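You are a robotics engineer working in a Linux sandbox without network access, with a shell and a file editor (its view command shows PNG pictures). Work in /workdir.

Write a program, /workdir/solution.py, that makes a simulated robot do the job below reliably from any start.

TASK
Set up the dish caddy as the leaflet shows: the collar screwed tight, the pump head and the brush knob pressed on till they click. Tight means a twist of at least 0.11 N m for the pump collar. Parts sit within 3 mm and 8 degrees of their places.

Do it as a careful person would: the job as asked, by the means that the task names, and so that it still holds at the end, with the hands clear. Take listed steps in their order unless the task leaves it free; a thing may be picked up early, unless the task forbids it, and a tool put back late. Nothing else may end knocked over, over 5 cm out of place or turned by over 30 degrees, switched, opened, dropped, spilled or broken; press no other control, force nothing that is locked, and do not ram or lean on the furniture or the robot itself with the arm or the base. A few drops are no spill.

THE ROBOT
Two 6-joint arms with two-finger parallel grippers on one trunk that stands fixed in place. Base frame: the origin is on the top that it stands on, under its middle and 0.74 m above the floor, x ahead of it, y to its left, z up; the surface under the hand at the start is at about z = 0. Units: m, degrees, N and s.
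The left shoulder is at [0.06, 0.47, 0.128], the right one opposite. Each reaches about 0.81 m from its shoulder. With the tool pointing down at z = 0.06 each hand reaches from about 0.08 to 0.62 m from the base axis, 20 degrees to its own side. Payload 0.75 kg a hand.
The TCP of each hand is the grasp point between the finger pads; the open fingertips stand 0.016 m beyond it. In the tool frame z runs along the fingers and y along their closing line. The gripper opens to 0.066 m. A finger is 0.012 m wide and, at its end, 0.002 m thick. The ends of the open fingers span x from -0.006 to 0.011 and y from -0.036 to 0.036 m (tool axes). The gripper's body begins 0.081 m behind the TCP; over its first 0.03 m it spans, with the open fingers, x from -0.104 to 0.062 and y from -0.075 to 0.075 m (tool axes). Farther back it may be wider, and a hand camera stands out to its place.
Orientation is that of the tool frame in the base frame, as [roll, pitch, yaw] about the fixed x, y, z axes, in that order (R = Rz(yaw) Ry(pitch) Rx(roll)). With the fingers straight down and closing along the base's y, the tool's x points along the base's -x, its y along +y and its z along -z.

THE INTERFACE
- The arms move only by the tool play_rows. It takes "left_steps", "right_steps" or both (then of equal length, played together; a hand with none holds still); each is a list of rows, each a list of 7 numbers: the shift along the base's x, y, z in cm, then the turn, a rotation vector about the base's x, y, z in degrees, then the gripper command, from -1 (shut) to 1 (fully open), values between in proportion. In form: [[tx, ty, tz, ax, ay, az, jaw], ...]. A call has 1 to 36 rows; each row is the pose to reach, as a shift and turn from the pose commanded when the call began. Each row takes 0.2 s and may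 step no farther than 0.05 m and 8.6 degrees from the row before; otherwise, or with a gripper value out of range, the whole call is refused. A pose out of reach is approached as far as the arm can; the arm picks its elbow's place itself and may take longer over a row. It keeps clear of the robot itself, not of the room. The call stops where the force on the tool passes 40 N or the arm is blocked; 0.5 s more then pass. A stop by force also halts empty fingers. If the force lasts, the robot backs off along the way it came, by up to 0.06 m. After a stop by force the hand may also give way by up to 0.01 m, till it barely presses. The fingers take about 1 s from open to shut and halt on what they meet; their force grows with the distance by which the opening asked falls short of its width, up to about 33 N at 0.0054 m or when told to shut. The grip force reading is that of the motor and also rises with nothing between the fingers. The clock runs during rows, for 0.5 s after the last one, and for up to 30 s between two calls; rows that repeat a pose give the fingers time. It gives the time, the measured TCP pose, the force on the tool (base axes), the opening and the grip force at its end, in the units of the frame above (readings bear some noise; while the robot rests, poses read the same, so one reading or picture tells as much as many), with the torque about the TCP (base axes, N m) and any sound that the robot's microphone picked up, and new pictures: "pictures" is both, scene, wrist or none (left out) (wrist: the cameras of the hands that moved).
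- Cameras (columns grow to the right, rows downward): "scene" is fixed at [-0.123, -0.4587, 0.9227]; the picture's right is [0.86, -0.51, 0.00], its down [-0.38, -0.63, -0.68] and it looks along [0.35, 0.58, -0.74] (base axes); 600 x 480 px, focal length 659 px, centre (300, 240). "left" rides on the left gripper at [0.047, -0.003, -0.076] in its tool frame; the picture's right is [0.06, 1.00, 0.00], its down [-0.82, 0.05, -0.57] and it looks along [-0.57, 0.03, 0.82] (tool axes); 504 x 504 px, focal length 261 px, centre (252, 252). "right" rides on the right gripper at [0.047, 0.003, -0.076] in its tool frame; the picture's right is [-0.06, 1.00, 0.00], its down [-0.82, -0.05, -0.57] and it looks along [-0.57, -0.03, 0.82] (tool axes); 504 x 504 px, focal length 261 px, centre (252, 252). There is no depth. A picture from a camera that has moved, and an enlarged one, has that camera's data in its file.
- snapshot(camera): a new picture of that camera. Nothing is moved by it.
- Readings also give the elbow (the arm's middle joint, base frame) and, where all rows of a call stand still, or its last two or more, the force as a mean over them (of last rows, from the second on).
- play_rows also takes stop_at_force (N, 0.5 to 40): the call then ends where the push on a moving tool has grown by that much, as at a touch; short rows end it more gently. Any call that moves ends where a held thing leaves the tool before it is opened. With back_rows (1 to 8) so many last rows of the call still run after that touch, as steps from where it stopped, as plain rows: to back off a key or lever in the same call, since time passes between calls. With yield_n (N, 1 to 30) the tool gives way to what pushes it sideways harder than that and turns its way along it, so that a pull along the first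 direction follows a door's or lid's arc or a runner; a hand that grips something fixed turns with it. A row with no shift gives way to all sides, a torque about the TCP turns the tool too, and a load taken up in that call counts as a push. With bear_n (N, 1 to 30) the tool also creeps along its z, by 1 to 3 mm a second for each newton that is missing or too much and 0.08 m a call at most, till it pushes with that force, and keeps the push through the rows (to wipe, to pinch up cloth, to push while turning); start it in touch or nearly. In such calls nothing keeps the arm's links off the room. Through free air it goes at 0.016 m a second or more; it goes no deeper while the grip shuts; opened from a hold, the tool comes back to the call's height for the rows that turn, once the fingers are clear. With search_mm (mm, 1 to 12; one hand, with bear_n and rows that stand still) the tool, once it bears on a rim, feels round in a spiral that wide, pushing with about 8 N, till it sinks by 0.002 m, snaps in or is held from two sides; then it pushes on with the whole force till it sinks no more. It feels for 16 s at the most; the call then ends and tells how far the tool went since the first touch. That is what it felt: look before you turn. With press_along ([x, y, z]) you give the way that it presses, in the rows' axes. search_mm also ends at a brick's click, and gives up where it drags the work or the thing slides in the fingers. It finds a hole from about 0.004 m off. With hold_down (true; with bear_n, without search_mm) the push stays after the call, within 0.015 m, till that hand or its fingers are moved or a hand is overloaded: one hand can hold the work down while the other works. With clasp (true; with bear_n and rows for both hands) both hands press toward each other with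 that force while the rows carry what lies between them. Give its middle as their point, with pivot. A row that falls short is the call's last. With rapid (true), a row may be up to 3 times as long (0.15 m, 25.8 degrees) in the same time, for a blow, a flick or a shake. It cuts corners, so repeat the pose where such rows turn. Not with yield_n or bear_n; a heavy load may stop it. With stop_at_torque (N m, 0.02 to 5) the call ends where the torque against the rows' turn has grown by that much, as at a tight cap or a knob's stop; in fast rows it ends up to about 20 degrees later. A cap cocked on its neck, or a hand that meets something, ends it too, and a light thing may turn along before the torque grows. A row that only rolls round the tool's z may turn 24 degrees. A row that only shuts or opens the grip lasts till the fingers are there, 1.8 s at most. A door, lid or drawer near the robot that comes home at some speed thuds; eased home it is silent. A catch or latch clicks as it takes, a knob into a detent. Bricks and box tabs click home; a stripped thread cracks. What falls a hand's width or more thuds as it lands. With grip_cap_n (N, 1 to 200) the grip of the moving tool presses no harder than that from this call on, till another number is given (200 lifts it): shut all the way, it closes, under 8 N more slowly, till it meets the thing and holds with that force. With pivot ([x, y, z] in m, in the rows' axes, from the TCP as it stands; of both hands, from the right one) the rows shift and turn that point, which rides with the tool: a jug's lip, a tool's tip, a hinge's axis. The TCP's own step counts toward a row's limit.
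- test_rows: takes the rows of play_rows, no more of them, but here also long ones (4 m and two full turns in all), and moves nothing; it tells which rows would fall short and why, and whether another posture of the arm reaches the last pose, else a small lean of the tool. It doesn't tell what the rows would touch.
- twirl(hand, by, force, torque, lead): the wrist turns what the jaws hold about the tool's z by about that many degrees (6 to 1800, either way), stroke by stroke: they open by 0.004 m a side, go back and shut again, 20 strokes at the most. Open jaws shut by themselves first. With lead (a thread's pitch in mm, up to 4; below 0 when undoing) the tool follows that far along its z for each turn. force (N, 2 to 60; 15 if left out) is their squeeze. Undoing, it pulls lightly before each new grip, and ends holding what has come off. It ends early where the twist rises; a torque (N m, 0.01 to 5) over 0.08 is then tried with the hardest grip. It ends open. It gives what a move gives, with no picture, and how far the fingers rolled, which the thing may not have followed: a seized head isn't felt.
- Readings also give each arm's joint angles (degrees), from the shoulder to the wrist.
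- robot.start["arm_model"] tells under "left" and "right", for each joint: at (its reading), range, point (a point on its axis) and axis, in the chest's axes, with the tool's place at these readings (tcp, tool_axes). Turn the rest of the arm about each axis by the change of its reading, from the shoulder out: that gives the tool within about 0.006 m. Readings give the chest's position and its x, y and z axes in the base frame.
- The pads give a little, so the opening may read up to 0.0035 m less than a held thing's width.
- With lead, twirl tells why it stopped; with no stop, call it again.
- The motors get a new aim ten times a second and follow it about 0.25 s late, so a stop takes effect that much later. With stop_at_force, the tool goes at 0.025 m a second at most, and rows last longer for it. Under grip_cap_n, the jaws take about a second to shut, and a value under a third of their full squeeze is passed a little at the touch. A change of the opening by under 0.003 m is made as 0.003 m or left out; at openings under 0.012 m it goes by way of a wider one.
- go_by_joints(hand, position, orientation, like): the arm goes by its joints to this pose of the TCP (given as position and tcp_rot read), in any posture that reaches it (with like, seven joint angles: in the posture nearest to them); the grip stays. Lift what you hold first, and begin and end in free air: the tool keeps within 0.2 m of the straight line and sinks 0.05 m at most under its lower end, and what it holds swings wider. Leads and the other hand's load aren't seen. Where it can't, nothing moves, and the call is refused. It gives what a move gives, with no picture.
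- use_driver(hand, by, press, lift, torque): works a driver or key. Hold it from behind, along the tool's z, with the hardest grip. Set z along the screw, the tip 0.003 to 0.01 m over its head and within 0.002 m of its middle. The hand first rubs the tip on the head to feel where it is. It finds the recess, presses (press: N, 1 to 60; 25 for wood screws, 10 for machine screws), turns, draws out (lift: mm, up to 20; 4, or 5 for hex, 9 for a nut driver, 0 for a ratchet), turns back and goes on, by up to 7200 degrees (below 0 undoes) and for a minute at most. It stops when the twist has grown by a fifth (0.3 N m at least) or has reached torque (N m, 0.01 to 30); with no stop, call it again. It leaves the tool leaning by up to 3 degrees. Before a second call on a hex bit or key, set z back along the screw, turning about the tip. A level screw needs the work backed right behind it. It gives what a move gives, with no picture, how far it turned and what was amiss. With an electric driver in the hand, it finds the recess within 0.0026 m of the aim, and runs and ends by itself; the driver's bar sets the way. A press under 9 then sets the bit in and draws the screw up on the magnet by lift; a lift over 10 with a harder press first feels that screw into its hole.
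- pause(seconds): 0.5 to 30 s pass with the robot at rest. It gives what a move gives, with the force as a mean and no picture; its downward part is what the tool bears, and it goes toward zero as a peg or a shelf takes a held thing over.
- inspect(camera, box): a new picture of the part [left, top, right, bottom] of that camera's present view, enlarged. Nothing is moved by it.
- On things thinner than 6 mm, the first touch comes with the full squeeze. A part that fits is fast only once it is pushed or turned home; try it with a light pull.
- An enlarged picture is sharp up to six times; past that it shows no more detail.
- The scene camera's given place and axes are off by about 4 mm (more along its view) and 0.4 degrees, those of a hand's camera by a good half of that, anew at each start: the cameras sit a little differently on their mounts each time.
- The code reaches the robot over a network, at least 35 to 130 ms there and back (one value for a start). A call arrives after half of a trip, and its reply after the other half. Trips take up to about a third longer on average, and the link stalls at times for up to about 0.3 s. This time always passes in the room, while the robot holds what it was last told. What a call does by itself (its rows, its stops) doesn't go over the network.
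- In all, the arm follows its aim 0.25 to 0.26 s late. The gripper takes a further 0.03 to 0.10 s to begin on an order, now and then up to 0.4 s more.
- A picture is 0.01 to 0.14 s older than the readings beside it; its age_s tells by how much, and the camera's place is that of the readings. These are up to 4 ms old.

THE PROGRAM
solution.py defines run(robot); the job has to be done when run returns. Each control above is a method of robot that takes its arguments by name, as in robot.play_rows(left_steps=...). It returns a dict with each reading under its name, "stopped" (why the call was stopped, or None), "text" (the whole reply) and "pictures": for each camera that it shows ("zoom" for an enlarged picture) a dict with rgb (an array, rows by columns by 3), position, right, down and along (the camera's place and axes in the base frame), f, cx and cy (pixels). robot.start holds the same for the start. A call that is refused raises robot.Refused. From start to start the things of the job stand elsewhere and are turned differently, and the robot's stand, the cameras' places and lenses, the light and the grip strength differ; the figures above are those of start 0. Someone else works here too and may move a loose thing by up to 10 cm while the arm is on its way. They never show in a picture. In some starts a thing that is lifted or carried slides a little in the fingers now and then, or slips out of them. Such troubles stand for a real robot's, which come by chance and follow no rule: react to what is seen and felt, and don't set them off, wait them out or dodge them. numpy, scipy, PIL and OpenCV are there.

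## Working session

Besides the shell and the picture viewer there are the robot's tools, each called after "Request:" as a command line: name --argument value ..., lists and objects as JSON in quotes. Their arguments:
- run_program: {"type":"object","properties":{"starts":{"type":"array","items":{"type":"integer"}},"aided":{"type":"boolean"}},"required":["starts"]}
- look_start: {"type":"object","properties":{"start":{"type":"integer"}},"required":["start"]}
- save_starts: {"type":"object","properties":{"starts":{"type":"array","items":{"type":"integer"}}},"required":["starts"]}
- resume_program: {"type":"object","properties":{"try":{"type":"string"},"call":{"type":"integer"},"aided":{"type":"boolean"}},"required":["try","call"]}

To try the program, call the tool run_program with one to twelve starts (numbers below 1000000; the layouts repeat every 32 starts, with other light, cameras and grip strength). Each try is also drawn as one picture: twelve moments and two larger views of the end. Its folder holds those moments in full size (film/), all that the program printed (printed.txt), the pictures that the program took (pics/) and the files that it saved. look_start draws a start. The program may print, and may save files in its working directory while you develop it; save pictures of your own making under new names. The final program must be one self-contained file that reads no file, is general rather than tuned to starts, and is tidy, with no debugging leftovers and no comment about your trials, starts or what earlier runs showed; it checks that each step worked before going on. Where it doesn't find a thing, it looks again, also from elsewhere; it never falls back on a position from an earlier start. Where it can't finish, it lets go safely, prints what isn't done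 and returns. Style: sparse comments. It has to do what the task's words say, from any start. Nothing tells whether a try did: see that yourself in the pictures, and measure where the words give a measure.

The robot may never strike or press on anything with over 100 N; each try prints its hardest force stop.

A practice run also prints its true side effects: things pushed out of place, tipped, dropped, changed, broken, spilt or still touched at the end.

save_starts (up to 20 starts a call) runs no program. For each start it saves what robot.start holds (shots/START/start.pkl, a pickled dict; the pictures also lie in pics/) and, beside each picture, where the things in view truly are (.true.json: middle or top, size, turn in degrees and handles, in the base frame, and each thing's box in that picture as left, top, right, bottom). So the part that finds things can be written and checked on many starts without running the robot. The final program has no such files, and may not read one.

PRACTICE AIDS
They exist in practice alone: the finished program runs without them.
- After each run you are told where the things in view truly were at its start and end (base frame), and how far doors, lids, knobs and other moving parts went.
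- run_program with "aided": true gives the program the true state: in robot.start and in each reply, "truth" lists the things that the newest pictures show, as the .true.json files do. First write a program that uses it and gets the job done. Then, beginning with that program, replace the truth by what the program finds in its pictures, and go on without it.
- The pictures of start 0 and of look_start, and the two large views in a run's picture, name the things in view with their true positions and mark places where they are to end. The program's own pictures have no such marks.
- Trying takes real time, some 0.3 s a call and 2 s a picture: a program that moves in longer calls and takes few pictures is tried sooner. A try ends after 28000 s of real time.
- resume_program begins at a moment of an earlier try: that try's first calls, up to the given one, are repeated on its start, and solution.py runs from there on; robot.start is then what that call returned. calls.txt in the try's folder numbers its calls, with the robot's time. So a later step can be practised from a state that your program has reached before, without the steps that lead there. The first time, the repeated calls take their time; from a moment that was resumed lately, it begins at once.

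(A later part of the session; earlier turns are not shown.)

View /workdir/tmp/m.png

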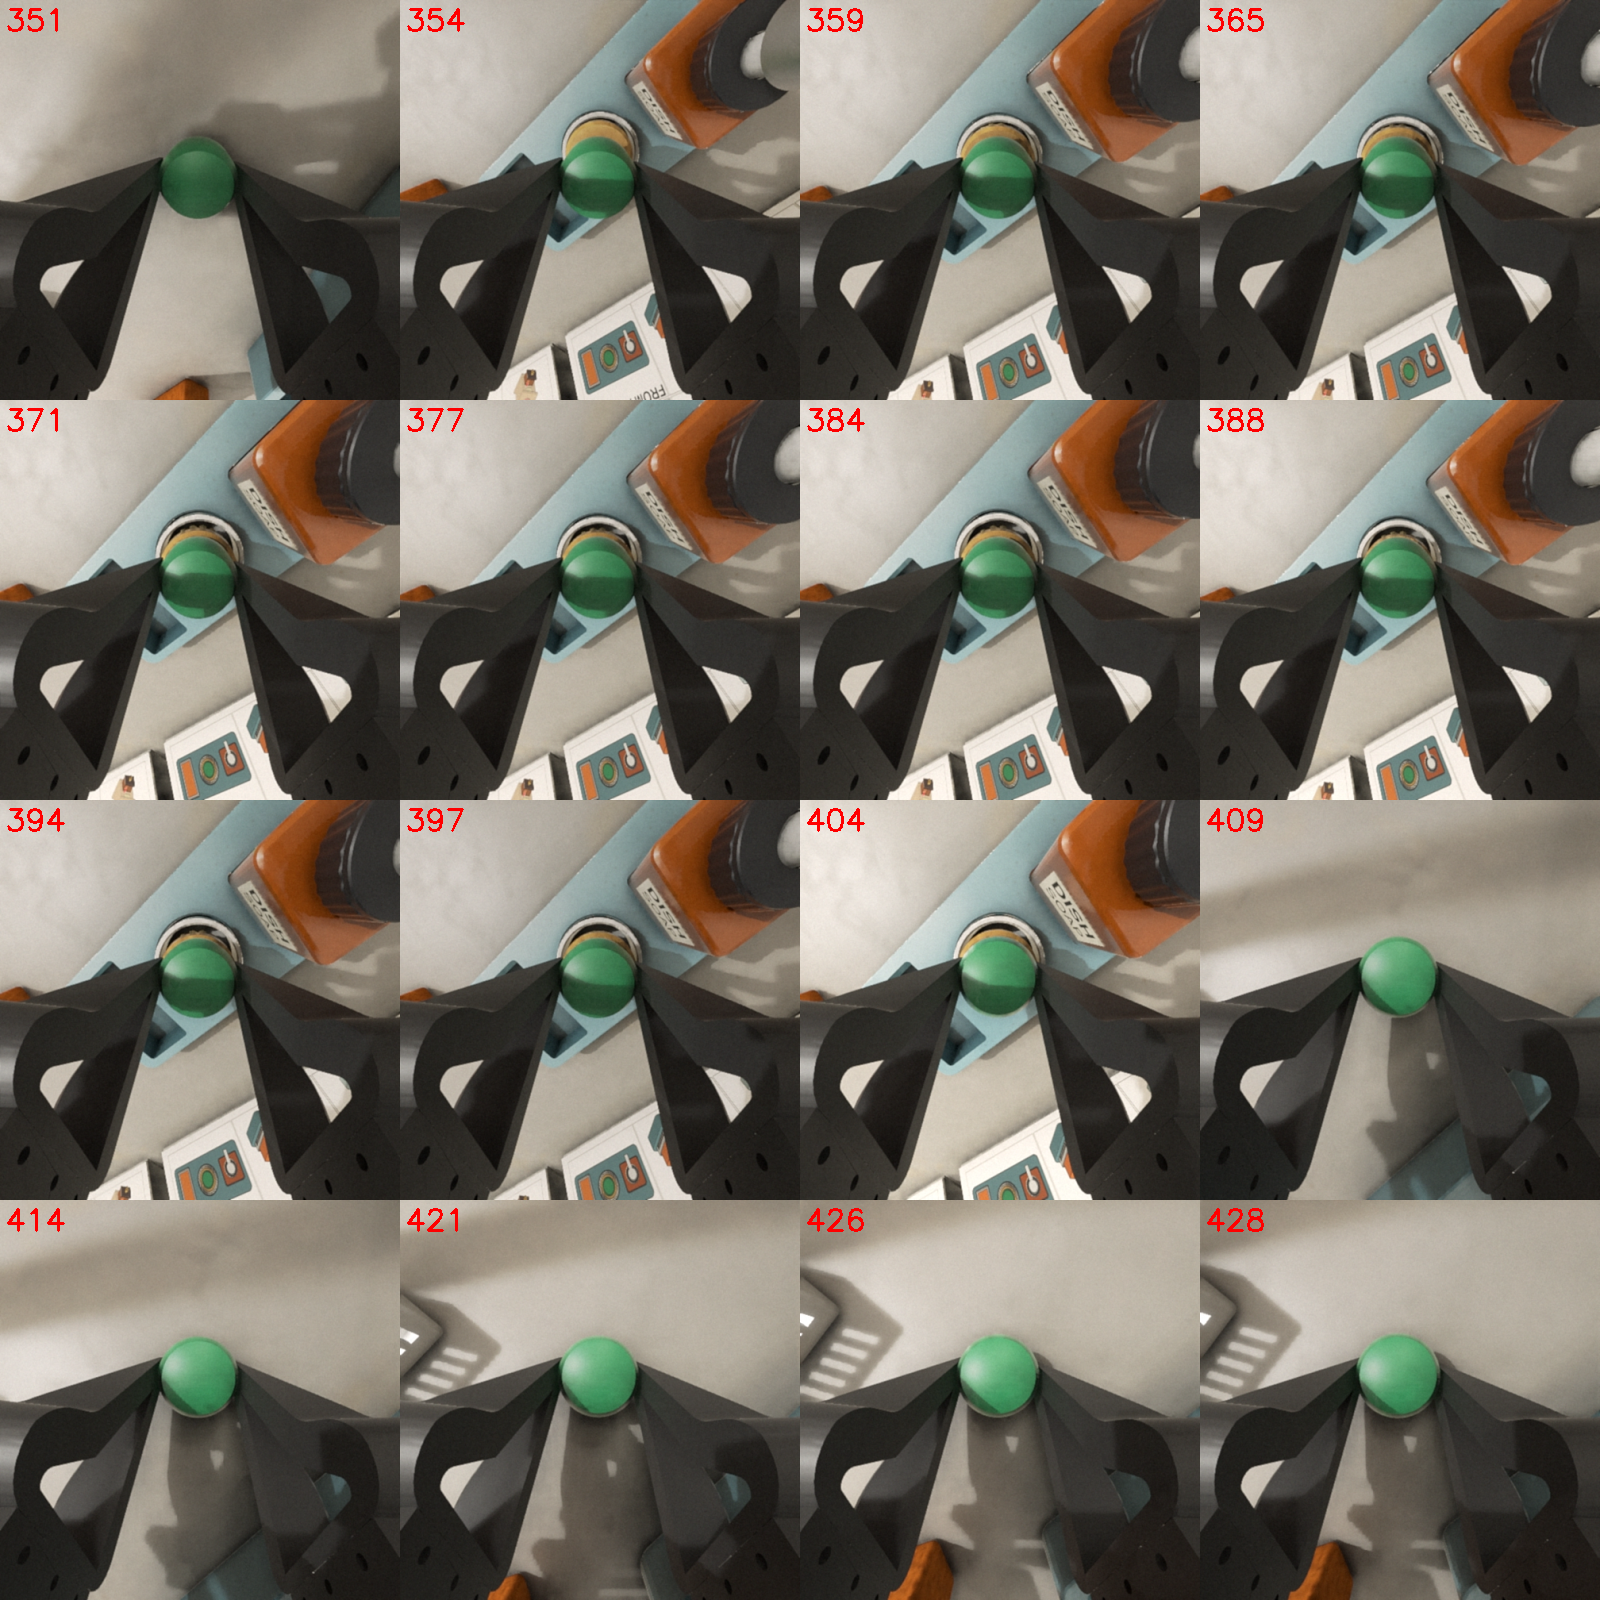

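```bash
cd /workdir && python3 build.py && python3 -c "import solution" && cat dev/hooks.py | head -90; cat src/b_arm.py
```

```text
import pickle, time, traceback
np.set_printoptions(precision=1, suppress=True, linewidth=200)
import builtins
def print(*a):
    if isinstance(a[0], str) and (': ' in a[0] or a[0].startswith(('Stopped', 'The caddy'))): builtins.print(DEV['n'], *[str(x)[:110] for x in a])
    with open('dev.txt', 'a') as f: builtins.print(*a, file=f)
DEV = dict(calls=[], looks=[], n=0, states={})
DEV_JOB = []
TRUE_NAME = {'stoneware caddy':'caddy','amber soap bottle':'bottle','soap pump':'pump','drip cup':'cup','pot brush':'brush','sponge basket':'basket','dry orange sponge':'sponge','pump collar':'collar','pump head':'head','brush knob':'knob','wooden pump holder':'holder'}
def dev_strip(r):
    r = dict(r)
    r['pictures'] = {k: {a: b for a, b in p.items() if a != 'rgb'} for k, p in r.get('pictures', {}).items()}
    return r
class DevRobot:
    def __init__(s, robot):
        s.r, s.start, s.Refused = robot, robot.start, robot.Refused
        DEV['calls'].append(('start', {}, dev_strip(robot.start)))
    def __getattr__(s, name):
        def call(**kw):
            if DEV_JOB: DEV['states'][DEV['n']] = dev_state(DEV_JOB[0])
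            DEV['n'] += 1
            r = getattr(s.r, name)(**kw)
            DEV['calls'].append((name, kw, dev_strip(r)))
            if r.get('stopped'): print(DEV['n'], 'STOPPED', r['stopped'][:200])
            for k in r:
                if 'sound' in k or 'heard' in k: print(DEV['n'], 'SOUND', k, r[k])
            return r
        return call
def dev_wrap(robot): return DevRobot(robot)
def dev_note(*a): print(DEV['n'], *[round(x, 1) if isinstance(x, float) else x for x in a if x is not None])
def dev_sound(arm): return None
def dev_truth(reply):
    out = {}
    for t in reply.get('truth', []):
        if t['name'] in TRUE_NAME: out[TRUE_NAME[t['name']]] = t
    return out
def dev_look(job, arm, view, marks):
    tr = dev_truth(arm.reply)
    DEV['looks'].append(dict(n=DEV['n'], side=arm.side, cam=view.camera.world(), mount=arm.mount, hand=arm.hand.world(), res=arm.hand.T, width=arm.width, held=arm.held and arm.held.name, things={n: t.world() for n, t in job.things.items()}, parts={n: pose_no(t.part) for n, t in job.things.items()}, marks={t.name: m for t, m in marks.items()}, truth=tr, q=arm.q, error=arm.error))
    o = ''
    if arm.held and arm.held.name in tr and 'caddy' in tr and job.things['caddy'] in marks and arm.held.name != 'head':
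        h, c = arm.held, job.things['caddy']
        est = apply(h.world(), np.array([0, 0, tr[h.name]['size'][2] / 2])) - c.world()[:3, 3]
        o = f"held err {(est - tr[h.name]['centre'] + (*tr['caddy']['centre'][:2], 0)) / MM} tilt {tilt_of(h.world()) / DEG:.1f}/{tr[h.name]['tilt']}"
    print(DEV['n'], 'look', ' '.join(f'{t.name}:{m:.2f}' for t, m in marks.items()), untwist(arm.hand.T) / spread(1, 1, 1, 1), o)
def dev_survey(job):
    tr = dev_truth(job.robot.start)
    print('error', job.left.error / np.r_[[DEG] * 6, spread(1, 1, 1, 1), spread(1, 1, 1, 1)], 'cpu', round(time.process_time()))
    print('leaflets', [f.T[:2, 3] / MM for f in job.leaflets])
    print(' '.join(f"{n}{(t.world()[:2, 3] - tr[n]['centre'][:2]) / MM}" for n, t in job.things.items() if n in tr))
def dev_save(job):
    DEV['states'][DEV['n']] = dev_state(job)
    print('cpu', round(time.process_time()), 'calls', DEV['n'], 'time', job.left.reply['time_s'])
    pickle.dump(DEV, open('log.pkl', 'wb'))
def dev_finish(job, arm, step):
    pass

def dev_state(job):
    def pn(t): return None if t.parent is None else getattr(t.parent, 'name', 'hand')
    arms = [dict(error=a.error, sag=a.sag, aim=a.aim, opening=a.opening, mount=a.mount, res=a.hand.T, held=a.held and a.held.name) for a in job.arms]
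    return dict(arms=arms, things={n: (t.T, pn(t)) for n, t in job.things.items()}, parts={n: pose_no(t.part) for n, t in job.things.items()}, homes={n: t.home for n, t in job.things.items()}, extra=dict(done=list(job.done), turned=job.turned, mishaps=list(job.mishaps)), fix=[f.T for f in job.body + job.leaflets])
def dev_restore(robot):
    import base64
    start, st, n = pickle.loads(base64.b64decode(RESUME))
    robot = dev_wrap(robot); now = robot.start; robot.start = {**start, **now}; DEV['n'] = n
    job = Job(robot); DEV_JOB.append(job)
    job.things = {n: Thing(pose_by_no(n, st.get('parts', {}).get(n, 0)), T) for n, (T, p) in st['things'].items()}
    for n, (T, p) in st['things'].items(): job.things[n].parent = job.things.get(p)
    for k, v in st['extra'].items(): setattr(job, k, v)
    job.leaflets = [leaflet_fixture(T[0, 3] - .0965, T[1, 3]) for T in st['fix'][3:]]
    for n, h in st.get('homes', {}).items(): job.things[n].home = h
    for a, d in zip(job.arms, st['arms']):
        a.error, a.sag, a.aim, a.opening, a.mount, a.hand.T = (d[k] for k in ('error', 'sag', 'aim', 'opening', 'mount', 'res'))
        a.held = job.things.get(d['held']); a.hold = STEP_OF.get(d['held']); a.read(robot.start)
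        if a.held: a.held.grip(a.held.T, PAD)
    return job
def brief(r, names):
    tr = dev_truth(r)
    return ' '.join(f"{n}:{np.array(tr[n]['centre']) * 1e3},{tr[n]['yaw']:.0f},t{tr[n]['tilt']}" for n in names if n in tr)

def pose_no(part): return 0 if not part.better else part.poses.index(part) + (part.name == 'pump')
def pose_by_no(n, k): return PARTS[n].poses[k - (n == 'pump')] if k else PARTS[n]

def dev_misfit(arm, step):
    tr = dev_truth(arm.reply); n = step.name
    if n not in tr or 'caddy' not in tr: return ''
    if n == 'head': return f"true {abs(wrap((tr[n]['yaw'] - tr['caddy']['yaw']) * DEG)) / (8 * DEG) * 100:.0f}"
    if n not in ('brush', 'knob', 'sponge'): return ''
    at = apply(pose(tr['caddy']['centre'], yaw=tr['caddy']['yaw'] * DEG), np.array([.068 if n == 'sponge' else .004, 0, 0]))
    return f"true {np.hypot(*(at - tr[n]['centre'])[:2]) / (3 * MM) * 100:.0f}"
from a_geometry import *  #dev


# --------------------------------------------------------------------- arm

OPEN = 0.066
DOWN = pose(rotation=np.diag([-1.0, 1, -1]))


class Trouble(Exception):
    """A step went wrong in a way that a fresh attempt may mend."""


class Arm:
    """An arm's kinematics, their calibration, and moves that allow for joint friction."""

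    AXES = np.eye(3)[[2, 1, 1, 2, 1, 2]]
    LINKS = np.array([[0, 0, 0], [0.06, 0, 0.3], [0, 0, 0.3], [0, 0, 0], [0, 0, 0], [0, 0, 0.2]])
    LOW = np.array([-170, -95, 22, -80, 12, -168]) * DEG
    HIGH = np.array([170, 67, 170, 80, 122, 168]) * DEG
    FRICTION = np.array([0.16, 1.0, 0.42, 0.12, 0.19, 0.17]) * DEG
    BREAKAWAY = np.array([0.06, 0.1, 0.13, 0.1, 0.08, 0.08]) * DEG
    ERROR_SPREAD = np.r_[np.full(6, 2 * DEG), spread(6, 3, 0.2, 0.2), spread(0.5, 0.7, 0.3, 0.3)]

    def __init__(self, robot, side):
        self.robot, self.side = robot, side
        self.shoulder = np.add(robot.start["arm_model"][side]["point"][1], robot.start["chest position"])
        self.error = np.zeros(18)
        self.sag = np.zeros(6)
        self.opening = OPEN
        self.held = self.mount = self.hold = None
        self.clicked = self.parked = False
        self.hand = Frame(np.eye(4))
        self.read(robot.start)
        self.aim = self.q

    def links(self, q):
        frames = [pose(self.shoulder)]
        for axis, link, angle in zip(self.AXES, self.LINKS, q):
            R = turn(axis * angle)
            frames.append(frames[-1] @ pose(R @ link, R))
        return frames

    def nominal_joints(self, T, beyond=np.nan):
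        """Joint angles for one pose or an array of poses; beyond the arm's length, the elbow gets that angle."""
        upper, bend = np.hypot(*self.LINKS[1, ::2]), np.arctan2(*self.LINKS[1, ::2])
        fore = self.LINKS[2, 2]
        x, y, z = np.moveaxis(T[..., :3, 3] - self.LINKS[5, 2] * T[..., :3, 2] - self.shoulder, -1, 0)
        cos = (x * x + y * y + z * z - upper ** 2 - fore ** 2) / (2 * upper * fore)
        elbow = np.where(np.abs(cos) < 1, np.arccos(np.clip(cos, -1, 1)), beyond)
        waist = np.arctan2(y, x)
        lift = np.arctan2(np.hypot(x, y), z) - np.arctan2(fore * np.sin(elbow), upper + fore * cos)
        angles = np.nan_to_num(np.stack([waist, lift + elbow], axis=-1))
        M = np.swapaxes(Rotation.from_euler("ZY", angles).as_matrix(), -1, -2) @ T[..., :3, :3]
        return np.stack([waist, lift - bend, elbow + bend, np.arctan2(M[..., 1, 2], M[..., 0, 2]),
                         np.arccos(np.clip(M[..., 2, 2], -1, 1)),
                         np.arctan2(M[..., 2, 1], -M[..., 2, 0])], axis=-1)

    def tool(self, q):
        return twist(self.error[6:12]) @ self.links(q + self.error[:6])[-1] @ twist(self.error[12:])

    def joints(self, T):
        T = inv(twist(self.error[6:12])) @ T @ inv(twist(self.error[12:]))
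        return self.nominal_joints(T) - self.error[:6]

    def allows(self, q):
        return np.all((q > self.LOW) & (q < self.HIGH), axis=-1)

    def sensitivity(self, q):
        """How each calibration error moves the tool, in the tool's frame."""
        frames = self.links(q + self.error[:6])
        base = inv(frames[-1])
        hinges = [(base @ frame, axis) for frame, axis in zip(frames, self.AXES)]
        hinges += [(base, axis) for axis in np.eye(3)]
        turns = np.array([np.r_[np.cross(T[:3, 3], T[:3, :3] @ a), T[:3, :3] @ a] for T, a in hinges]).T
        return np.c_[turns[:, :6], np.r_[base[:3, :3], np.zeros((3, 3))], turns[:, 6:], np.eye(6)]

    def deviation(self, mean):
        return self.error - mean

    def correct(self, step):
        self.error = self.error + step

    def read(self, reply):
        self.reply = reply
        rotation = Rotation.from_euler("xyz", reply[self.side + "_tcp_rot"], degrees=True).as_matrix()
        self.q = self.nominal_joints(pose(reply[self.side + "_position"], rotation), beyond=0.0)
        self.width, self.elbow = reply[self.side + "_gripper_width"], reply[self.side + "_joint angles"][3] * DEG
        self.push, self.torque = reply[self.side + "_force"][2], reply[self.side + "_torque"][2]
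        self.clicked |= any(sound in str(reply.get("heard")) for sound in ("snap", "click"))
        self.hand = Frame(self.hand.T, Posture(self, self.q))
        if self.held:
            self.held.parent = self.hand

    def call(self, control, aim, **arguments):
        self.parked = False
        try:
            self.read(control(**arguments))
        except self.robot.Refused as refusal:
            raise Trouble(str(refusal)) from None
        self.aim = self.q if self.reply["stopped"] else aim
        if self.reply["stopped"]:
            raise Trouble(self.reply["stopped"])
        if any("out of reach" in key for key in self.reply):
            self.aim = self.q + self.sag
            raise Trouble("the arm falls short")

    def fold(self):
        """Leave a stretched posture by the joints, where rows might bend the elbow the wrong way."""
        like, q = list(self.reply[self.side + "_joint angles"]), self.q.copy()
        like[1:6:2] = -8, 84, 104
        q[[1, 2, 4]] = np.array(like[1:6:2]) * DEG
        T = self.links(q)[-1]
        self.call(self.robot.go_by_joints, q, hand=self.side, position=T[:3, 3].tolist(), like=like,
                  orientation=Rotation.from_matrix(T[:3, :3]).as_euler("xyz", degrees=True).tolist())

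    def play(self, aims, **options):
        """Send these joint aims as rows."""
        for first in range(0, len(aims), 36):
            start, rows = self.links(self.aim)[-1], []
            for aim in aims[first:first + 36]:
                T = self.links(aim)[-1]
                rows.append([*(T[:3, 3] - start[:3, 3]) * 100, *rotvec_of(T[:3, :3] @ start[:3, :3].T) / DEG,
                             2 * self.opening / OPEN - 1])
            self.call(self.robot.play_rows, aim, **{self.side + "_steps": np.round(rows, 4).tolist()}, **options)

    def follow(self, path, **options):
        """Lead each joint along the path by as much as its friction holds it back."""
        behind, aims = self.q, []
        for q in path:
            behind = np.clip(behind, q - self.BREAKAWAY, q + self.BREAKAWAY)
            aims.append(q + self.sag + self.FRICTION * (q - behind) / self.BREAKAWAY)
        self.play(self.spaced(aims + aims[-1:]), **options)

    def spaced(self, aims):
        rows, last = [], self.aim
        for aim in aims:
            n = int(self.length(last, aim) / 0.04) + 1
            rows += [last + (aim - last) * (k + 1) / n for k in range(n)]
            last = aim
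        return rows

    def length(self, a, b):
        step = untwist(inv(self.links(a)[-1]) @ self.links(b)[-1])
        return max(np.linalg.norm(step[:3]), 0.3 * np.linalg.norm(step[3:]), 0.3 * np.abs(a - b).max())

    def travel(self, *stations, pace=0.025):
        """Go through free air along straight lines in joint space."""
        corners = np.array([self.q, *stations])
        ends = np.cumsum([0] + [self.length(a, b) + 1e-9 for a, b in zip(corners, corners[1:])])
        along = eased(int(ends[-1] / pace + np.sqrt(ends[-1] / pace) * 2) + 1) * ends[-1]
        self.free_move([np.array([np.interp(s, ends, joint) for joint in corners.T]) for s in along])

    def free_move(self, path):
        far = self.length(self.q, path[-1]) > 0.06
        self.follow(path)
        self.sag = np.clip(self.sag + (path[-1] - self.q) * (0.7 if far else 0.3), -3 * DEG, 3 * DEG)

    def line(self, target, pace, partly=False):
        """Joints along the straight way to a pose; partly, as far as the arm reaches."""
        start = self.hand.world()
        shift, rotation = target[:3, 3] - start[:3, 3], rotvec_of(target[:3, :3] @ start[:3, :3].T)
        size = max(np.linalg.norm(shift), 0.3 * np.linalg.norm(rotation))
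        poses = [pose(start[:3, 3] + shift * t, turn(rotation * t) @ start[:3, :3])
                 for t in eased(int(1.5 * size / pace) + 2)]
        path = self.joints(np.array(poses) @ inv(self.hand.T))
        slack = np.maximum(np.maximum(self.LOW - self.q, self.q - self.HIGH), 0) + 2 * DEG
        fine = np.all((path > self.LOW - slack) & (path < self.HIGH + slack), axis=1)
        if not (partly or fine.all()):
            raise Trouble("out of reach")
        return list(path[np.minimum.accumulate(fine)]) or [self.q]

    def miss(self, target, point=(0, 0, 0)):
        """How far a point of the tool is from where the target pose would have it."""
        point = np.array(point, float)
        return apply(self.hand.world(), point) - apply(target, point)

    def move(self, target, within, point=(0, 0, 0), tries=7):
        """Go straight to a pose, and correct until the point is within that distance."""
        for _ in range(tries):
            self.free_move(self.line(target, 0.015))
            if np.linalg.norm(self.miss(target, point) * (1, 1, 0.4)) < within:
                break

    def retreat(self, target):
        self.free_move(self.line(target, 0.015, partly=True))

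    def touch_down(self):
        """Sink until something bears what the hand holds."""
        here = self.hand.world()
        for height in np.arange(here[2, 3], 0, -0.004):
            self.follow(self.line(up(here, height - here[2, 3]), 0.006, partly=True))
            if self.hand.world()[2, 3] > height + 0.005:
                break

    def grip(self, opening, **options):
        self.opening = min(opening, OPEN)
        self.play([self.aim] * 2, **options)

    def relax(self):
        """Take the lead off the joints, so that they stay put while the fingers move."""
        self.follow([self.q])

    def has_lost_hold(self):
        return self.held is not None and self.width < self.hold.width - self.hold.give - MM


def eased(n):
    return (1 - np.cos(np.arange(1, n + 1) / n * np.pi)) / 2
```

Request:
run_program --starts '[372,365]' --aided true

```text
start 372: the program ran to its end; ended at 792 s after 439 calls; force stops 0; side effects: none; picture: runs/051_start372/film.png
truly, at the start (base frame, m): stoneware caddy middle [0.305, 0.16, 0.017], turned -90.0 degrees; amber soap bottle middle [0.206, 0.277, 0.052], turned -92.0 degrees; soap pump middle [0.354, 0.378, 0.068], turned -79.0 degrees; drip cup middle [0.324, 0.471, 0.013], turned 88.0 degrees; pot brush middle [0.353, -0.012, 0.023], turned 23.0 degrees; sponge basket middle [0.097, 0.021, 0.023], turned 10.0 degrees; dry orange sponge middle [0.229, -0.015, 0.036], turned -19.0 degrees; pump collar middle [0.172, 0.377, 0.008], turned -96.0 degrees; pump head middle [0.416, 0.13, 0.009], turned -137.0 degrees; brush knob middle [0.166, 0.189, 0.014], turned 42.0 degrees; burr ring middle [0.355, -0.415, 0.012], turned -90.0 degrees; wooden pump holder middle [0.354,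 0.378, 0.023], turned -79.0 degrees; mill case middle [0.315, -0.29, 0.037], turned -90.0 degrees; coffee mill leaflet middle [0.564, -0.29, 0.133], turned -90.0 degrees; dish caddy leaflet middle [0.564, 0.16, 0.133], turned -90.0 degrees; grounds drawer middle [0.195, -0.292, 0.018], turned 0.0 degrees
truly, at the end (base frame, m): stoneware caddy middle [0.306, 0.159, 0.017], turned -90.0 degrees; amber soap bottle middle [0.307, 0.223, 0.058], turned -90.0 degrees; soap pump middle [0.307, 0.223, 0.079], turned -111.0 degrees; drip cup middle [0.306, 0.155, 0.033], turned 27.0 degrees; pot brush middle [0.305, 0.155, 0.046], turned -135.0 degrees; sponge basket middle [0.305, 0.092, 0.029], turned 90.0 degrees; dry orange sponge middle [0.307, 0.092, 0.045], turned 90.0 degrees; pump collar middle [0.307, 0.223, 0.106], turned -166.0 degrees; pump head middle [0.294, 0.223, 0.138], turned -90.0 degrees; brush knob middle [0.305, 0.155, 0.073], turned 63.0 degrees; wooden pump holder middle [0.354, 0.378, 0.023], turned -79.0 degrees; burr ring middle [0.355, -0.415, 0.012], turned -90.0 degrees; shaft bridge middle [0.275, -0.42, 0.008], turned -90.0 degrees; mill case middle [0.315, -0.29, 0.037], turned -90.0 degrees; coarse strainer middle [0.25, 0.67, 0.019], turned -90.0 degrees; coffee mill leaflet middle [0.564, -0.29, 0.133], turned -90.0 degrees
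323 basket: there is no way to grip it
439 The caddy is set up.

start 365: the program ran to its end; ended at 747 s after 402 calls; force stops 0; side effects: none; picture: runs/051_start365/film.png
truly, at the start (base frame, m): stoneware caddy middle [0.301, 0.098, 0.017], turned 83.0 degrees; amber soap bottle middle [0.027, 0.302, 0.052], turned -110.0 degrees; soap pump middle [0.226, 0.325, 0.068], turned -71.0 degrees; drip cup middle [0.32, 0.28, 0.013], turned -19.0 degrees; pot brush middle [0.058, 0.119, 0.023], turned -112.0 degrees; sponge basket middle [0.1, -0.047, 0.023], turned -8.0 degrees; dry orange sponge middle [0.4, 0.208, 0.036], turned 164.0 degrees; pump collar middle [0.178, 0.181, 0.008], turned -126.0 degrees; pump head middle [0.219, 0.26, 0.009], turned -79.0 degrees; brush knob middle [0.282, -0.049, 0.014], turned -165.0 degrees; burr ring middle [0.355, -0.415, 0.012], turned -90.0 degrees; shaft bridge middle [0.275, -0.42, 0.008], turned -90.0 degrees; mill case middle [0.315, -0.29, 0.037], turned -90.0 degrees; mill crank middle [0.205, -0.427, 0.019], turned -90.0 degrees; coffee mill leaflet middle [0.564, -0.29, 0.133], turned -90.0 degrees; wooden pump holder middle [0.226, 0.325, 0.023], turned -71.0 degrees
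truly, at the end (base frame, m): stoneware caddy middle [0.301, 0.097, 0.017], turned 83.0 degrees; amber soap bottle middle [0.294, 0.033, 0.058], turned -7.0 degrees; soap pump middle [0.294, 0.033, 0.079], turned -78.0 degrees; drip cup middle [0.302, 0.101, 0.033], turned 68.0 degrees; pot brush middle [0.302, 0.101, 0.046], turned -64.0 degrees; sponge basket middle [0.31, 0.165, 0.029], turned 83.0 degrees; dry orange sponge middle [0.31, 0.166, 0.045], turned 83.0 degrees; pump collar middle [0.294, 0.033, 0.106], turned -145.0 degrees; pump head middle [0.307, 0.032, 0.138], turned 84.0 degrees; brush knob middle [0.302, 0.101, 0.073], turned -94.0 degrees; burr ring middle [0.355, -0.415, 0.012], turned -90.0 degrees; shaft bridge middle [0.275, -0.42, 0.008], turned -90.0 degrees; mill crank middle [0.205, -0.427, 0.019], turned -90.0 degrees; mill case middle [0.315, -0.29, 0.037], turned -90.0 degrees; wooden pump holder middle [0.227, 0.325, 0.023], turned -71.0 degrees; coarse strainer middle [0.25, 0.67, 0.019], turned -90.0 degrees
402 The caddy is set up.
```

```bash
cd /workdir; cp tmp/final_v11.py solution.py; grep -n "plan knob" -A60 runs/051_start372/dev.txt | cut -c1-200 | head -80; cat runs/050_start372/pics/354_left.json; sed -n 36,290p src/g_scene.py
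```

```text
216:285 plan knob [  0.5 285.  105.  -12. ]
217-287 look caddy:0.87 knob:0.79 [-0.3  0.1  0.9  0.  -0.1  0. ] 
218-293 gripped 32.6 32.8
219-294 look knob:0.83 [-0. -0.  0. -0.  0. -0.] 
220-294 in hand [ 0.1  0.5 -1.2  0.2 -0.3  0.4]
221-297 look caddy:0.84 head:0.46 cup:0.80 knob:0.85 brush:0.67 collar:0.66 bottle:0.76 [ 0.1  0.  -0.   0.  -0.1  0. ] held err [ 0.5 -0.5  0.7] tilt 0.4/1
222-297 slide 84 92 [ 0. -0. -0.  0.  0.  0.]
223-302 look caddy:0.85 cup:0.86 knob:0.87 brush:0.76 collar:0.67 bottle:0.79 [-0.   0.   0.1  0.1 -0.1  0. ] held err [ 0.  -0.3  0.6] tilt 0.3/0
224-302 offer 13.0 [ 0.5  0.6 -1.9]
225-303 down 8.0 [-0.2 -0.2  0.1] [-1.7  1.7  3.6]
226-304 down 5.0 [ 0.4 -1.2  1.4] [ 0.2 -1.5  4.9]
227-305 down 0.0 [-0.1 -0.1  1. ] [ 1.2 -2.   5.9]
228-306 down -3.0 [ 0.  -0.2  3.3] [ 4.2 -4.  13.7]
229-307 look caddy:0.82 cup:0.86 knob:0.85 brush:0.67 collar:0.59 bottle:0.78 [ 0.1  0.  -0.2  0.  -0.1  0. ] held err [0.6 0.1 0.1] tilt 0.4/1
230-307 slide 86 94 [ 0. -0. -0.  0.  0.  0.]
231-307 rests at 0.3 0.5
232-308 press 4.0 [ 0.2 -0.   0.5] [ 1.6 -1.7 13.5]
233-309 press 6.0 [ 0.6 -0.5  0.5] [ 4.4 -4.3 17.6]
234-310 SOUND heard snap
235-310 press 8.0 [ 0.8 -0.7 -0.6] [ 6.3 -7.2 20.1]
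236-313 look caddy:0.81 cup:0.80 knob:0.76 brush:0.61 collar:0.57 bottle:0.77 [ 0.1 -0.  -0.2  0.  -0.1  0. ] held err [0.5 0.2 0.7] tilt 0.7/1
237-313 offer 0.5 [-0.3 -0.1  0.7]
238-315 opened 65.6 aside 0.5
239-317 look caddy:0.87 head:0.50 cup:0.72 knob:0.28 brush:0.36 collar:0.62 bottle:0.66 [-0.  -0.   0.2  0.  -0.1  0. ] 
240-317 sits? knob 70 80 3 [-0.  -0.2  0.2 -0.   0.   0.2]
241-317 misfit knob 15 true 33
242-317 relay? inf inf
243-317 plan basket [ inf  90.  90. -36.]
244-323   maybe basket 0 77 [96.1 20.2]
245-323   maybe basket 0 75 [96.8 19.8]
246-323   maybe basket 0 71 [96.5 20.8]
247-323   maybe basket 1 43 [102.6  44.5]
248-323   maybe basket 1 36 [91.4  3.8]
249-323   maybe basket 1 36 [106.5  23.3]
250-323   maybe basket 1 40 [95.6 42.7]
251-323   maybe basket 1 36 [101.6  12. ]
252-323   maybe basket 2 64 [99.6 19.4]
253-323   maybe basket 2 63 [98.8 21.1]
254-323   maybe basket 2 56 [99.9 22.9]
255-323   maybe basket 2 51 [93.9 21.9]
256-323   maybe basket 2 38 [ 71.6 -33.9]
257-323   maybe basket 3 69 [96.6 20.7]
258-323   maybe basket 3 69 [95.8 20.2]
259-323   maybe basket 3 64 [96.8 19.5]
260-323   maybe basket 3 18 [107.3  25.2]
261-323 found basket 77 [96.1 20.2]
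262-basket: there is no way to grip it
263-324 relay? 3.6 3.1 left [120. 140.]
264-324 plan basket [  3.1 270.  270.    6. ]
265-326 look sponge:0.94 basket:0.83 [-0.1 -0.1  0.7  0.  -0.1  0. ] 
266-332 gripped 37.4 12.5
267-333 look basket:0.67 [ 0. -0.  0. -0. -0.  0.] 
268-333 in hand [-0.   0.3 -0.1  0.4  0.2 -0.2]
269-336 look basket:0.63 [0. 0. 0. 0. 0. 0.] 
270-336 slide 64 72 [-0. -0. -0.  0.  0.  0.]
271-339 look basket:0.66 [0. 0. 0. 0. 0. 0.] 
272-339 offer 4.0 [-0.3 -0.6  1.1]
273-340 down -1.0 [ 0.2 -0.1  1.7] [ 0.7 -0.1 10.9]
274-341 down -4.0 [ 0.5 -1.5  4.6] [ 0.3 -0.4 14.9]
275-342 look basket:0.61 [0. 0. 0. 0. 0. 0.] 
276-342 slide 62 76 [-0.   0.  -0.7  0.2 -0.3 -0.1]
{"position": [0.2849, 0.1729, 0.1934], "right": [0.658, 0.753, 0.0038], "down": [0.687, -0.6024, 0.4062], "along": [0.3081, -0.2647, -0.9138], "f": 261.0, "cx": 252.0, "cy": 252.0, "age_s": 0.075}
def find_leaflet(views, side):
    """A leaflet shows as a long step from the table's grey up to white."""
    cell, span = 0.002, 210
    cells = grid((0.5, 0.25 * side), (0.1, 0.32), cell, 0.0)
    rises, counts = 0.0, 0.5
    for view in views:
        pixels = view.pixels(cells)
        seen = view.shows(pixels) & (np.linalg.norm(cells - view.camera.world()[:3, 3], axis=2) < view.range)
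        light, both = view.colours(pixels)[..., 2], seen[:, 4:] & seen[:, :-4]
        rises = rises + np.clip(light[:, 4:] - light[:, :-4], -0.1, 0.35) * (light[:, :-4] > -0.6) * both
        counts = counts + both
    score = ndimage.uniform_filter1d(rises / counts, span, axis=0)[span // 2:-span // 2]
    row = score.max(axis=1).argmax()
    column = np.argmax(score[row] > 0.7 * score[row].max())
    return [leaflet_fixture(*cells[row + span // 2, column + 3, :2])] if score.max() > 0.03 else []


class Scene:
    """Where the things are, as far as the pictures have shown."""

    def __init__(self, robot):
        self.left, self.right = self.arms = Arm(robot, "left"), Arm(robot, "right")
        self.margin, self.leaflets, self.things = 12, [], {}
        self.body = robot_fixtures(self.arms, self.margin)
        self.robot = robot  #dev

    def obstacles(self, *but):
        things = [thing for thing in self.things.values() if not set(but) & set(thing.chain())]
        return self.body + self.leaflets + things

    def cut_margin(self):
        """Plan closer to the robot's body; its own guard still keeps the arms off it."""
        self.margin = max(self.margin - 5, 0)
        self.body = robot_fixtures(self.arms, self.margin)

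    def picture(self, arm):
        arm.play([arm.aim], pictures="wrist")
        return View(arm.reply["pictures"][arm.side], Frame(arm.mount, arm.hand), arm.width)

    def go(self, arm, target, floor=0.15):
        if arm.elbow < STRETCHED and not arm.held and arm.hand.world()[2, 3] > 0.14:
            arm.fold()
        stations = route(arm, target, self.obstacles(arm.held), floor)
        arm.hand.T = np.eye(4)
        arm.travel(*stations)

    def view_from(self, arm, target):
        self.go(arm, target, 0.17)
        return self.picture(arm)

    def views_round(self, arm, thing, height=0.17):
        poses = []
        for roll in (-100, 0, 100):
            with contextlib.suppress(Trouble):
                poses.append(self.overhead(arm, thing.world()[:3, 3], height, roll))
        return [self.view_from(arm, T) for T in poses]

    def station(self, arm, bearing, radius, height, lean, roll=0):
        """A tool pose by its bearing from the shoulder; the right arm's is mirrored."""
        above = pose(arm.shoulder * (1, 1, 0), yaw=bearing * DEG * np.sign(arm.shoulder[1]))
        return above @ pose((radius, 0, height), turn((0, -lean * DEG, 0))) @ DOWN @ pose(yaw=roll * DEG)

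    def overhead(self, arm, point, height, roll):
        """A pose over the point, or as near to that as reach and the obstacles allow."""
        x, y = point[:2] - arm.shoulder[:2]
        for inward in np.arange(0, 0.2, 0.02):
            T = self.station(arm, np.arctan2(y, x) / DEG * np.sign(arm.shoulder[1]), np.hypot(x, y) - inward,
                             height, 150 * inward, roll)
            q, gap = arm.joints(T), clearance(T[None], OPEN, self.obstacles(arm.held), arm.held)[0]
            if arm.allows(q) and q[2] > 1.5 * STRETCHED and gap > 0.025:
                return T
        raise Trouble("no place to look from")

    def plumb(self, arm, thing):
        """A pose with the camera straight over a thing, so that heights don't shift what it shows there."""
        for height in (0.155, 0.185, 0.215):
            eye = thing.world()[:3, 3] + (0, 0, thing.shape.height + height)
            poses = np.array([pose(eye, turn((0, 0, yaw * DEG)) @ turn((0, lean * DEG, 0))) @ DOWN
                              @ pose(-arm.mount[:3, 3]) for yaw in range(0, 360, 15) for lean in (14, 24)])
            cost = posture_costs(arm, [(poses, OPEN)], self.obstacles())
            if np.isfinite(cost.min()):
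                return poses[np.argmin(cost + np.nan_to_num(np.abs(arm.joints(poses) - arm.q).max(axis=1)) / 2)]
        return self.overhead(arm, thing.world()[:3, 3], 0.22, 0)

    def park(self, arm):
        if not arm.parked:
            self.go(arm, self.station(arm, 0, 0.27, 0.3, 0), 0.27)
            arm.parked = True

    def measure_mount(self, arm):
        pictures = []
        for opening in (0.012, 0.035, OPEN):
            arm.grip(opening, pictures="wrist")
            pictures.append((arm.reply["pictures"][arm.side], arm.width))
        arm.mount = find_mount(pictures, inv(arm.links(arm.q)[-1]) @ placement(pictures[-1][0]))

    def candidates(self, part, views, centre, half):
        """Supposed places of a part with their marks, the best first."""
        found, known = [], self.things.get(part.name)
        riders = [thing for thing in self.things.values() if known in thing.chain()[1:]]
        others = [thing for thing in self.things.values() if known not in thing.chain()]
        for view in views:
            for T in stencil_of(part).search(view, centre, half):
                thing = Thing(part, T)
                load = [Thing(rider.part, inv(known.world()) @ rider.world(), thing) for rider in riders]
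                mark, seen = judge(view, thing, others + load)
                found.append((mark * min(1.0, 0.25 + seen), thing, view))
        return sorted(found, key=lambda entry: -entry[0])

    def sightings(self, view, things):
        found = []
        for thing in things:
            edges = visible_edges(view, thing, self.things.values())
            edges = edges[~view.dazzled(view.pixels(apply(thing.world(), edges[:, :3])))]
            if len(edges) > 8:
                found.append((view, thing, edges))
        return found

    def anchor(self, view, thing):
        """Set a view's hand so that the thing shows where it is known to be."""
        hand, fits = view.camera.parent, [(0.5, np.eye(4), None)]
        for mark, seen, _ in self.candidates(thing.part, [view], thing.T[:2, 3], (0.06, 0.06)):
            spin = wrap(yaw_of(seen.T) - yaw_of(thing.T), 2 * np.pi / (thing.part.symmetry or 360))
            if mark > 0.2 and abs(spin) < 20 * DEG:
                shown = seen.T @ pose(yaw=yaw_of(thing.T) + spin - yaw_of(seen.T))
                hand.T = inv(hand.parent.world()) @ thing.T @ inv(shown) @ hand.parent.world()
                matches = refine(self.sightings(view, [thing]), {hand: (hand.T, spread(10, 10, 3, 3))}, (6, 4, 3, 2))
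                fits += [(mark_of([match]), hand.T, match) for match in matches if len(match.weight) > 60]
        _, hand.T, match = max(fits, key=lambda fit: fit[0])
        return match

    def priors(self, arm, views, things):
        priors = {arm: (np.zeros(18), arm.ERROR_SPREAD)}
        priors.update({view.camera.parent: (np.eye(4), HAND_PLAY / 2) for view in views})
        priors.update({thing: (levelled(thing.T), spread(30, 0.01, 0.01, 10)) for thing in things})
        return priors

    def reconcile(self, arm, matches, free):
        for scale in (30, 1.5):
            solve(matches, self.priors(arm, [match.view for match in matches], free), scale)

    def gauge(self, arm, views, thing, free=()):
        """Calibrate the arm on a thing, leaving out the views that disagree with the rest."""
        matches = []
        for match in filter(None, (self.anchor(view, thing) for view in views)):
            matches.append(match)
            self.reconcile(arm, matches, free)
        while len(matches) > 2:
            marks = [mark_of([match]) for match in matches]
            if min(marks) > 0.75 * np.median(marks):
                break
            matches.pop(np.argmin(marks)).view.camera.parent.T = np.eye(4)
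            self.reconcile(arm, matches, free)
        dev_note("gauged", len(matches), "of", len(views), [round(100 * mark_of([match])) for match in matches])  #dev
        if len(matches) < 2:
            arm.error = np.zeros(18)
            raise Trouble(f"the {thing.name} doesn't show well enough")

    def survey(self, stations):
        arm, self.things = self.left, {}
        self.park(self.right)
        self.go(arm, self.station(arm, *SURVEY[0]), 0.27)
        self.measure_mount(arm)
        views = [self.view_from(arm, self.station(arm, *place)) for place in stations]
        found = self.candidates(PARTS["caddy"], views, *WORK_AREA)
        if not found:
            raise Trouble("the caddy isn't in sight")
        _, caddy, first = found[0]
        caddy.T, self.things["caddy"] = levelled(caddy.T), caddy
        views.sort(key=lambda view: view is not first)
        views += [self.view_from(arm, self.overhead(arm, caddy.T[:3, 3], height, roll))
                  for height, roll in ((0.22, -120), (0.19, 100))]
        self.gauge(arm, views, caddy, [caddy])
        self.identify([part for part in PARTS.values() if part.name not in ("caddy", "pump")], views, *WORK_AREA)
        standing = [thing for thing in self.things.values() if not thing.parent]
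        sightings = [entry for view in views for entry in self.sightings(view, standing)]
        refine(sightings, self.priors(arm, views, standing), (5, 4, 3, 2, 2))
        self.recentre(arm, [view.camera.parent.parent.q for view in views])
        self.leaflets = find_leaflet(views, 1) + find_leaflet(views, -1)

    def recentre(self, arm, postures):
        """Pictures don't fix the scene as a whole, so lay it where the arm's readings need the least correction."""
        read = np.array([arm.links(q)[-1][:2, 3] for q in postures])
        fitted = np.array([arm.tool(q)[:2, 3] for q in postures])
        spin = np.angle(np.vdot(*((points - points.mean(axis=0)) @ (1, 1j) for points in (fitted, read))))
        T = pose((*read.mean(axis=0), 0), yaw=spin) @ pose((*-fitted.mean(axis=0), 0))
        arm.error = np.r_[arm.error[:6], untwist(T @ twist(arm.error[6:12])), arm.error[12:]]
        for thing in self.standing():
            thing.T = T @ thing.T

    def identify(self, parts, views, centre, half):
        """Give each part the place that most views agree on, and no place to two things."""
        ranked, wanted = [], {part.name for part in parts}
        for part in parts:
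            for mark, thing, _ in self.candidates(part, views, centre, half)[:5]:
                marks = [(mark, 1.0)] + [self.opinion(view, thing) for view in views if
                                         np.linalg.norm(view.camera.world()[:3, 3] - thing.T[:3, 3]) < view.range]
                marks, seen = np.array(marks).T
                ranked.append(((mark + marks @ seen / seen.sum()) / 2, thing))
                dev_note("  maybe", part.name, part.poses.index(part) if part in part.poses else 0, round(100 * ranked[-1][0]), thing.T[:2, 3] / MM) if len(wanted) == 1 else 0  #dev
        for mark, thing in best_first(ranked, CONVINCING + 0.05):
            taken = any(other.shape.distance(apply(inv(other.world()), thing.T[:3, 3] + (0, 0, 0.01))) < 0.012
                        for other in self.standing(wanted) + self.leaflets)
            if thing.name in wanted and not taken and mark > DOUBTFUL:
                wanted.remove(thing.name)
                self.enter(thing)
                dev_note("found", thing.name, round(100 * mark), thing.T[:2, 3] / MM)  #dev
        return not wanted

    def standing(self, but=()):
        return [thing for thing in self.things.values() if not thing.parent and thing.name not in but]

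    def enter(self, found):
        thing = self.things.setdefault(found.name, found)
        thing.part = found.part
        thing.attach(None)
        period = 2 * np.pi / (thing.part.symmetry or 360)
        thing.T = levelled(found.T) @ pose(yaw=period * round((yaw_of(thing.T) - yaw_of(found.T)) / period))
        if thing.name == "holder" and "pump" not in self.things:
            self.things["pump"] = Thing(PARTS["pump"], IN_HOLDER, thing)

    def opinion(self, view, thing):
        trial, known = Thing(thing.part, thing.T), self.things.get(thing.name)
        others = [other for other in self.things.values() if known not in other.chain()]
        mark, seen = judge(view, trial, others)
        if thing.name in ("holder", "brush") and "pump" not in self.things:
            pump, shown = judge(view, Thing(PARTS["pump"], trial.T @ IN_HOLDER), [trial])
            if shown:
                mark += (pump - 0.3) * (0.6 if thing.name == "holder" else -0.6)
        return mark, seen

    def find(self, name):
        """Look for a thing round its last place, then all over the table."""
        arm, views, parts = self.left, [], PARTS[name].poses
        if name in self.things:
            views = self.views_round(arm, self.things[name], 0.19 + 0.1 * bool(arm.held))
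            if self.identify(parts, views, self.things[name].world()[:2, 3], (0.13, 0.13)):
                return
        for stations in (SURVEY, SECOND_SURVEY):
            views += [self.view_from(arm, self.station(arm, *place)) for place in stations]
            if self.identify(parts, views, *WORK_AREA):
                return
        raise Trouble(f"the {name} isn't in sight")

    def agreement(self, views, thing):
        """Fit a supposed thing to all the views at once; returns its mark."""
        others = [other for other in self.things.values() if other.name != thing.name]
        priors = {thing: (levelled(thing.T), ON_TABLE)}
        for view in views:
            view.camera.parent.T = np.eye(4)
            priors[view.camera.parent] = np.eye(4), HAND_PLAY / 2
        sightings = [(view, thing, visible_edges(view, thing, others)) for view in views]
        return mark_of(refine([entry for entry in sightings if len(entry[2]) > 8], priors, (6, 4, 3, 2)))
```

```bash
cd /workdir && sed -n 325,369p src/g_scene.py; grep -n "class View" -A45 src/c_vision.py | head -70; grep -n "class Thing" -A45 src/*.py | cut -d- -f3- | head -70; grep -n "IN_HAND\|SLIDING\|^LOOSE\|^HAND_PLAY\|^CONVINCING\|^ON_TABLE" src/*.py | head; grep -n "knob" src/d_parts.py
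```

```text
    def belief(self, thing):
        """The pose that a thing is expected in, and how far it may be from that."""
        if thing.home is not None:
            return thing.home, ON_SEAT if isinstance(thing.parent, Thing) else IN_HAND
        if thing.parent or tilt_of(thing.T) > 3 * DEG:
            return thing.T, LOOSE
        return levelled(thing.T), ON_TABLE

    def look(self, arm):
        """Take a picture and fit the hand and the things in it; returns the view and the things' marks."""
        view = self.picture(arm)
        if arm.has_lost_hold():
            raise Trouble(f"the {arm.held.name} slipped out")
        if arm.held:
            arm.held.squeeze(arm.width)
        return view, self.fit(arm, view)

    def fit(self, arm, view):
        near = [thing for thing in self.things.values()
                if np.linalg.norm(thing.world()[:2, 3] - arm.hand.world()[:2, 3]) < 0.18]
        sightings = self.sightings(view, near)
        before = {thing: thing.T for _, thing, _ in sightings}
        priors = {arm.hand: (np.eye(4), HAND_PLAY), **{thing: self.belief(thing) for thing in before}}
        refine(sightings, priors, (8, 6, 4, 3))
        marks = {match.frame: mark_of([match]) for match in refine(self.sightings(view, before), priors, (2, 2))}
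        for thing, T in before.items():
            if marks.get(thing, 0) < DOUBTFUL:
                thing.T = T
        dev_look(self, arm, view, marks)  #dev
        return marks

    def refit(self, view, thing, starts, freedom=2 * LOOSE):
        """Fit a thing and its riders from each of these poses in its parent; keep the best and return its mark."""
        thing.T, tried = starts[0], []
        sightings = self.sightings(view, [other for other in self.things.values() if thing in other.chain()])
        if not sightings:
            return 0.0
        for T in starts:
            thing.T = T
            mark = mark_of(refine(sightings, {thing: (T, freedom)}, (6, 4, 2)))
            tried.append((mark - 0.05 * bool(tried), thing.T))
        mark, T = max(tried, key=lambda entry: entry[0])
        thing.T = T if mark > DOUBTFUL else starts[0]
        return mark
18:class View:
19-    """A picture and the frame of its camera."""
20-
21-    def __init__(self, picture, camera, opening=None):
22-        self.rgb, self.f, self.camera = picture["rgb"], picture["f"], camera
23-        self.centre = np.array([picture["cx"], picture["cy"]]) - 0.5
24-        self.image = cv2.GaussianBlur(self.rgb.astype(np.float32), (0, 0), 0.6)
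25-        self.opening, self.range = opening, 1.6 if opening is None else 0.62
26-        self.clear = np.ones(self.rgb.shape[:2], np.uint8)
27-        if opening is not None:
28-            self.mask_fingers()
29-        self.grey = self.table_grey()
30-        self.glare = cv2.erode(self.image.min(axis=2), np.ones((5, 5))) > 232
31-
32-    def mask_fingers(self):
33-        self.clear[:] = 1
34-        for side in (1, -1):
35-            corners = (FINGER_BULK + (0, self.opening / 2, 0)) * (1, side, 1)
36-            pixels = self.project(apply(inv(self.camera.T), corners))
37-            cv2.fillConvexPoly(self.clear, cv2.convexHull(np.round(pixels).astype(np.int32)), 0)
38-        margin = 2 * int(1.5 + self.f / 260) + 1
39-        self.clear = cv2.erode(self.clear, np.ones((margin, margin), np.uint8))
40-
41-    def project(self, points):
42-        return points[..., :2] / np.maximum(points[..., 2:], 1e-3) * self.f + self.centre
43-
44-    def pixels(self, points):
45-        return self.project(apply(inv(self.camera.world()), points))
46-
47-    def shows(self, pixels):
48-        h, w = self.clear.shape
49-        x, y = np.moveaxis(np.round(np.clip(pixels, 0, (w - 1, h - 1))).astype(int), -1, 0)
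50-        return (x > 2) & (y > 2) & (x < w - 3) & (y < h - 3) & (self.clear[y, x] > 0)
51-
52-    def dazzled(self, pixels):
53-        return self.glare[tuple(np.round(pixels).astype(int).T[::-1])]
54-
55-    def sample(self, pixels):
56-        pixels = pixels.astype(np.float32)
57-        return cv2.remap(self.image, pixels[..., 0], pixels[..., 1], cv2.INTER_CUBIC,
58-                         borderMode=cv2.BORDER_REPLICATE)
59-
60-    def colours(self, pixels):
61-        """Chroma and log brightness, taken against the grey of the table."""
62-        colour = np.maximum(self.sample(pixels) + 4, 1) / (self.grey + 4)
63-        total = colour.sum(axis=-1, keepdims=True)
src/d_parts.py:115:class Thing(Frame):
    """A part at its place; home is the pose that a seat or a hand holds it in."""

    def __init__(self, part, T, parent=None):
        super().__init__(T, parent)
        self.name, self.part, self.shape = part.name, part, part.shape
        self.home, self.dropped = T if parent else None, False

    def attach(self, parent):
        super().attach(parent)
        self.home, self.dropped, self.shape = None, False, self.part.shape

    def fall(self):
        self.attach(None)
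        self.T, self.dropped = levelled(self.T), True

    def grip(self, T, pad):
        self.T = self.home = T
        self.pivot = inv(T) @ pose(pad)

    def squeeze(self, width):
        if self.name == "sponge":
            self.shape = sponge_shape(max(width / MM - 0.4, 7))
src/g_scene.py:11:HAND_PLAY = spread(0.8, 0.8, 0.2, 0.2)
src/g_scene.py:12:ON_TABLE = spread(2, 0.3, 0.05, 2)
src/g_scene.py:14:LOOSE = spread(1.5, 1.5, 1.5, 1.5)
src/g_scene.py:15:IN_HAND = np.array([0.3 * MM, 0.3 * MM, 0.1 * MM, 0.4 * DEG, DEG, 1.5 * DEG])
src/g_scene.py:16:SLIDING = IN_HAND * (10, 2, 25, 2, 4, 1.5)
src/g_scene.py:329:            return thing.home, ON_SEAT if isinstance(thing.parent, Thing) else IN_HAND
src/h_job.py:273:            self.refit(view, thing, spun(thing, was), IN_HAND)
src/h_job.py:298:        fits = [(self.refit(view, thing, [was], IN_HAND) + doubt, thing.home)]
src/h_job.py:301:                mark = self.refit(view, thing, [start], SLIDING)
34:    "knob": Shape(Loft(ring(1.5, 16.8, edge=0.7), ring(18.2, 16.8, edge=0), ring(25.7, 14.2))),
46:    **SHAPES, "collar": bored("collar", 13, 13), "knob": bored("knob", 6, 11),
97:    Part("knob", 24, (-0.2, 0.107), (-0.22, 0.4), 0),
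108:PARTS["knob"].fall(90, 0, (0, 0, 11), 34, 19).fall(90, 0, (0, 0, 11), 34, 24.2, 0)
```

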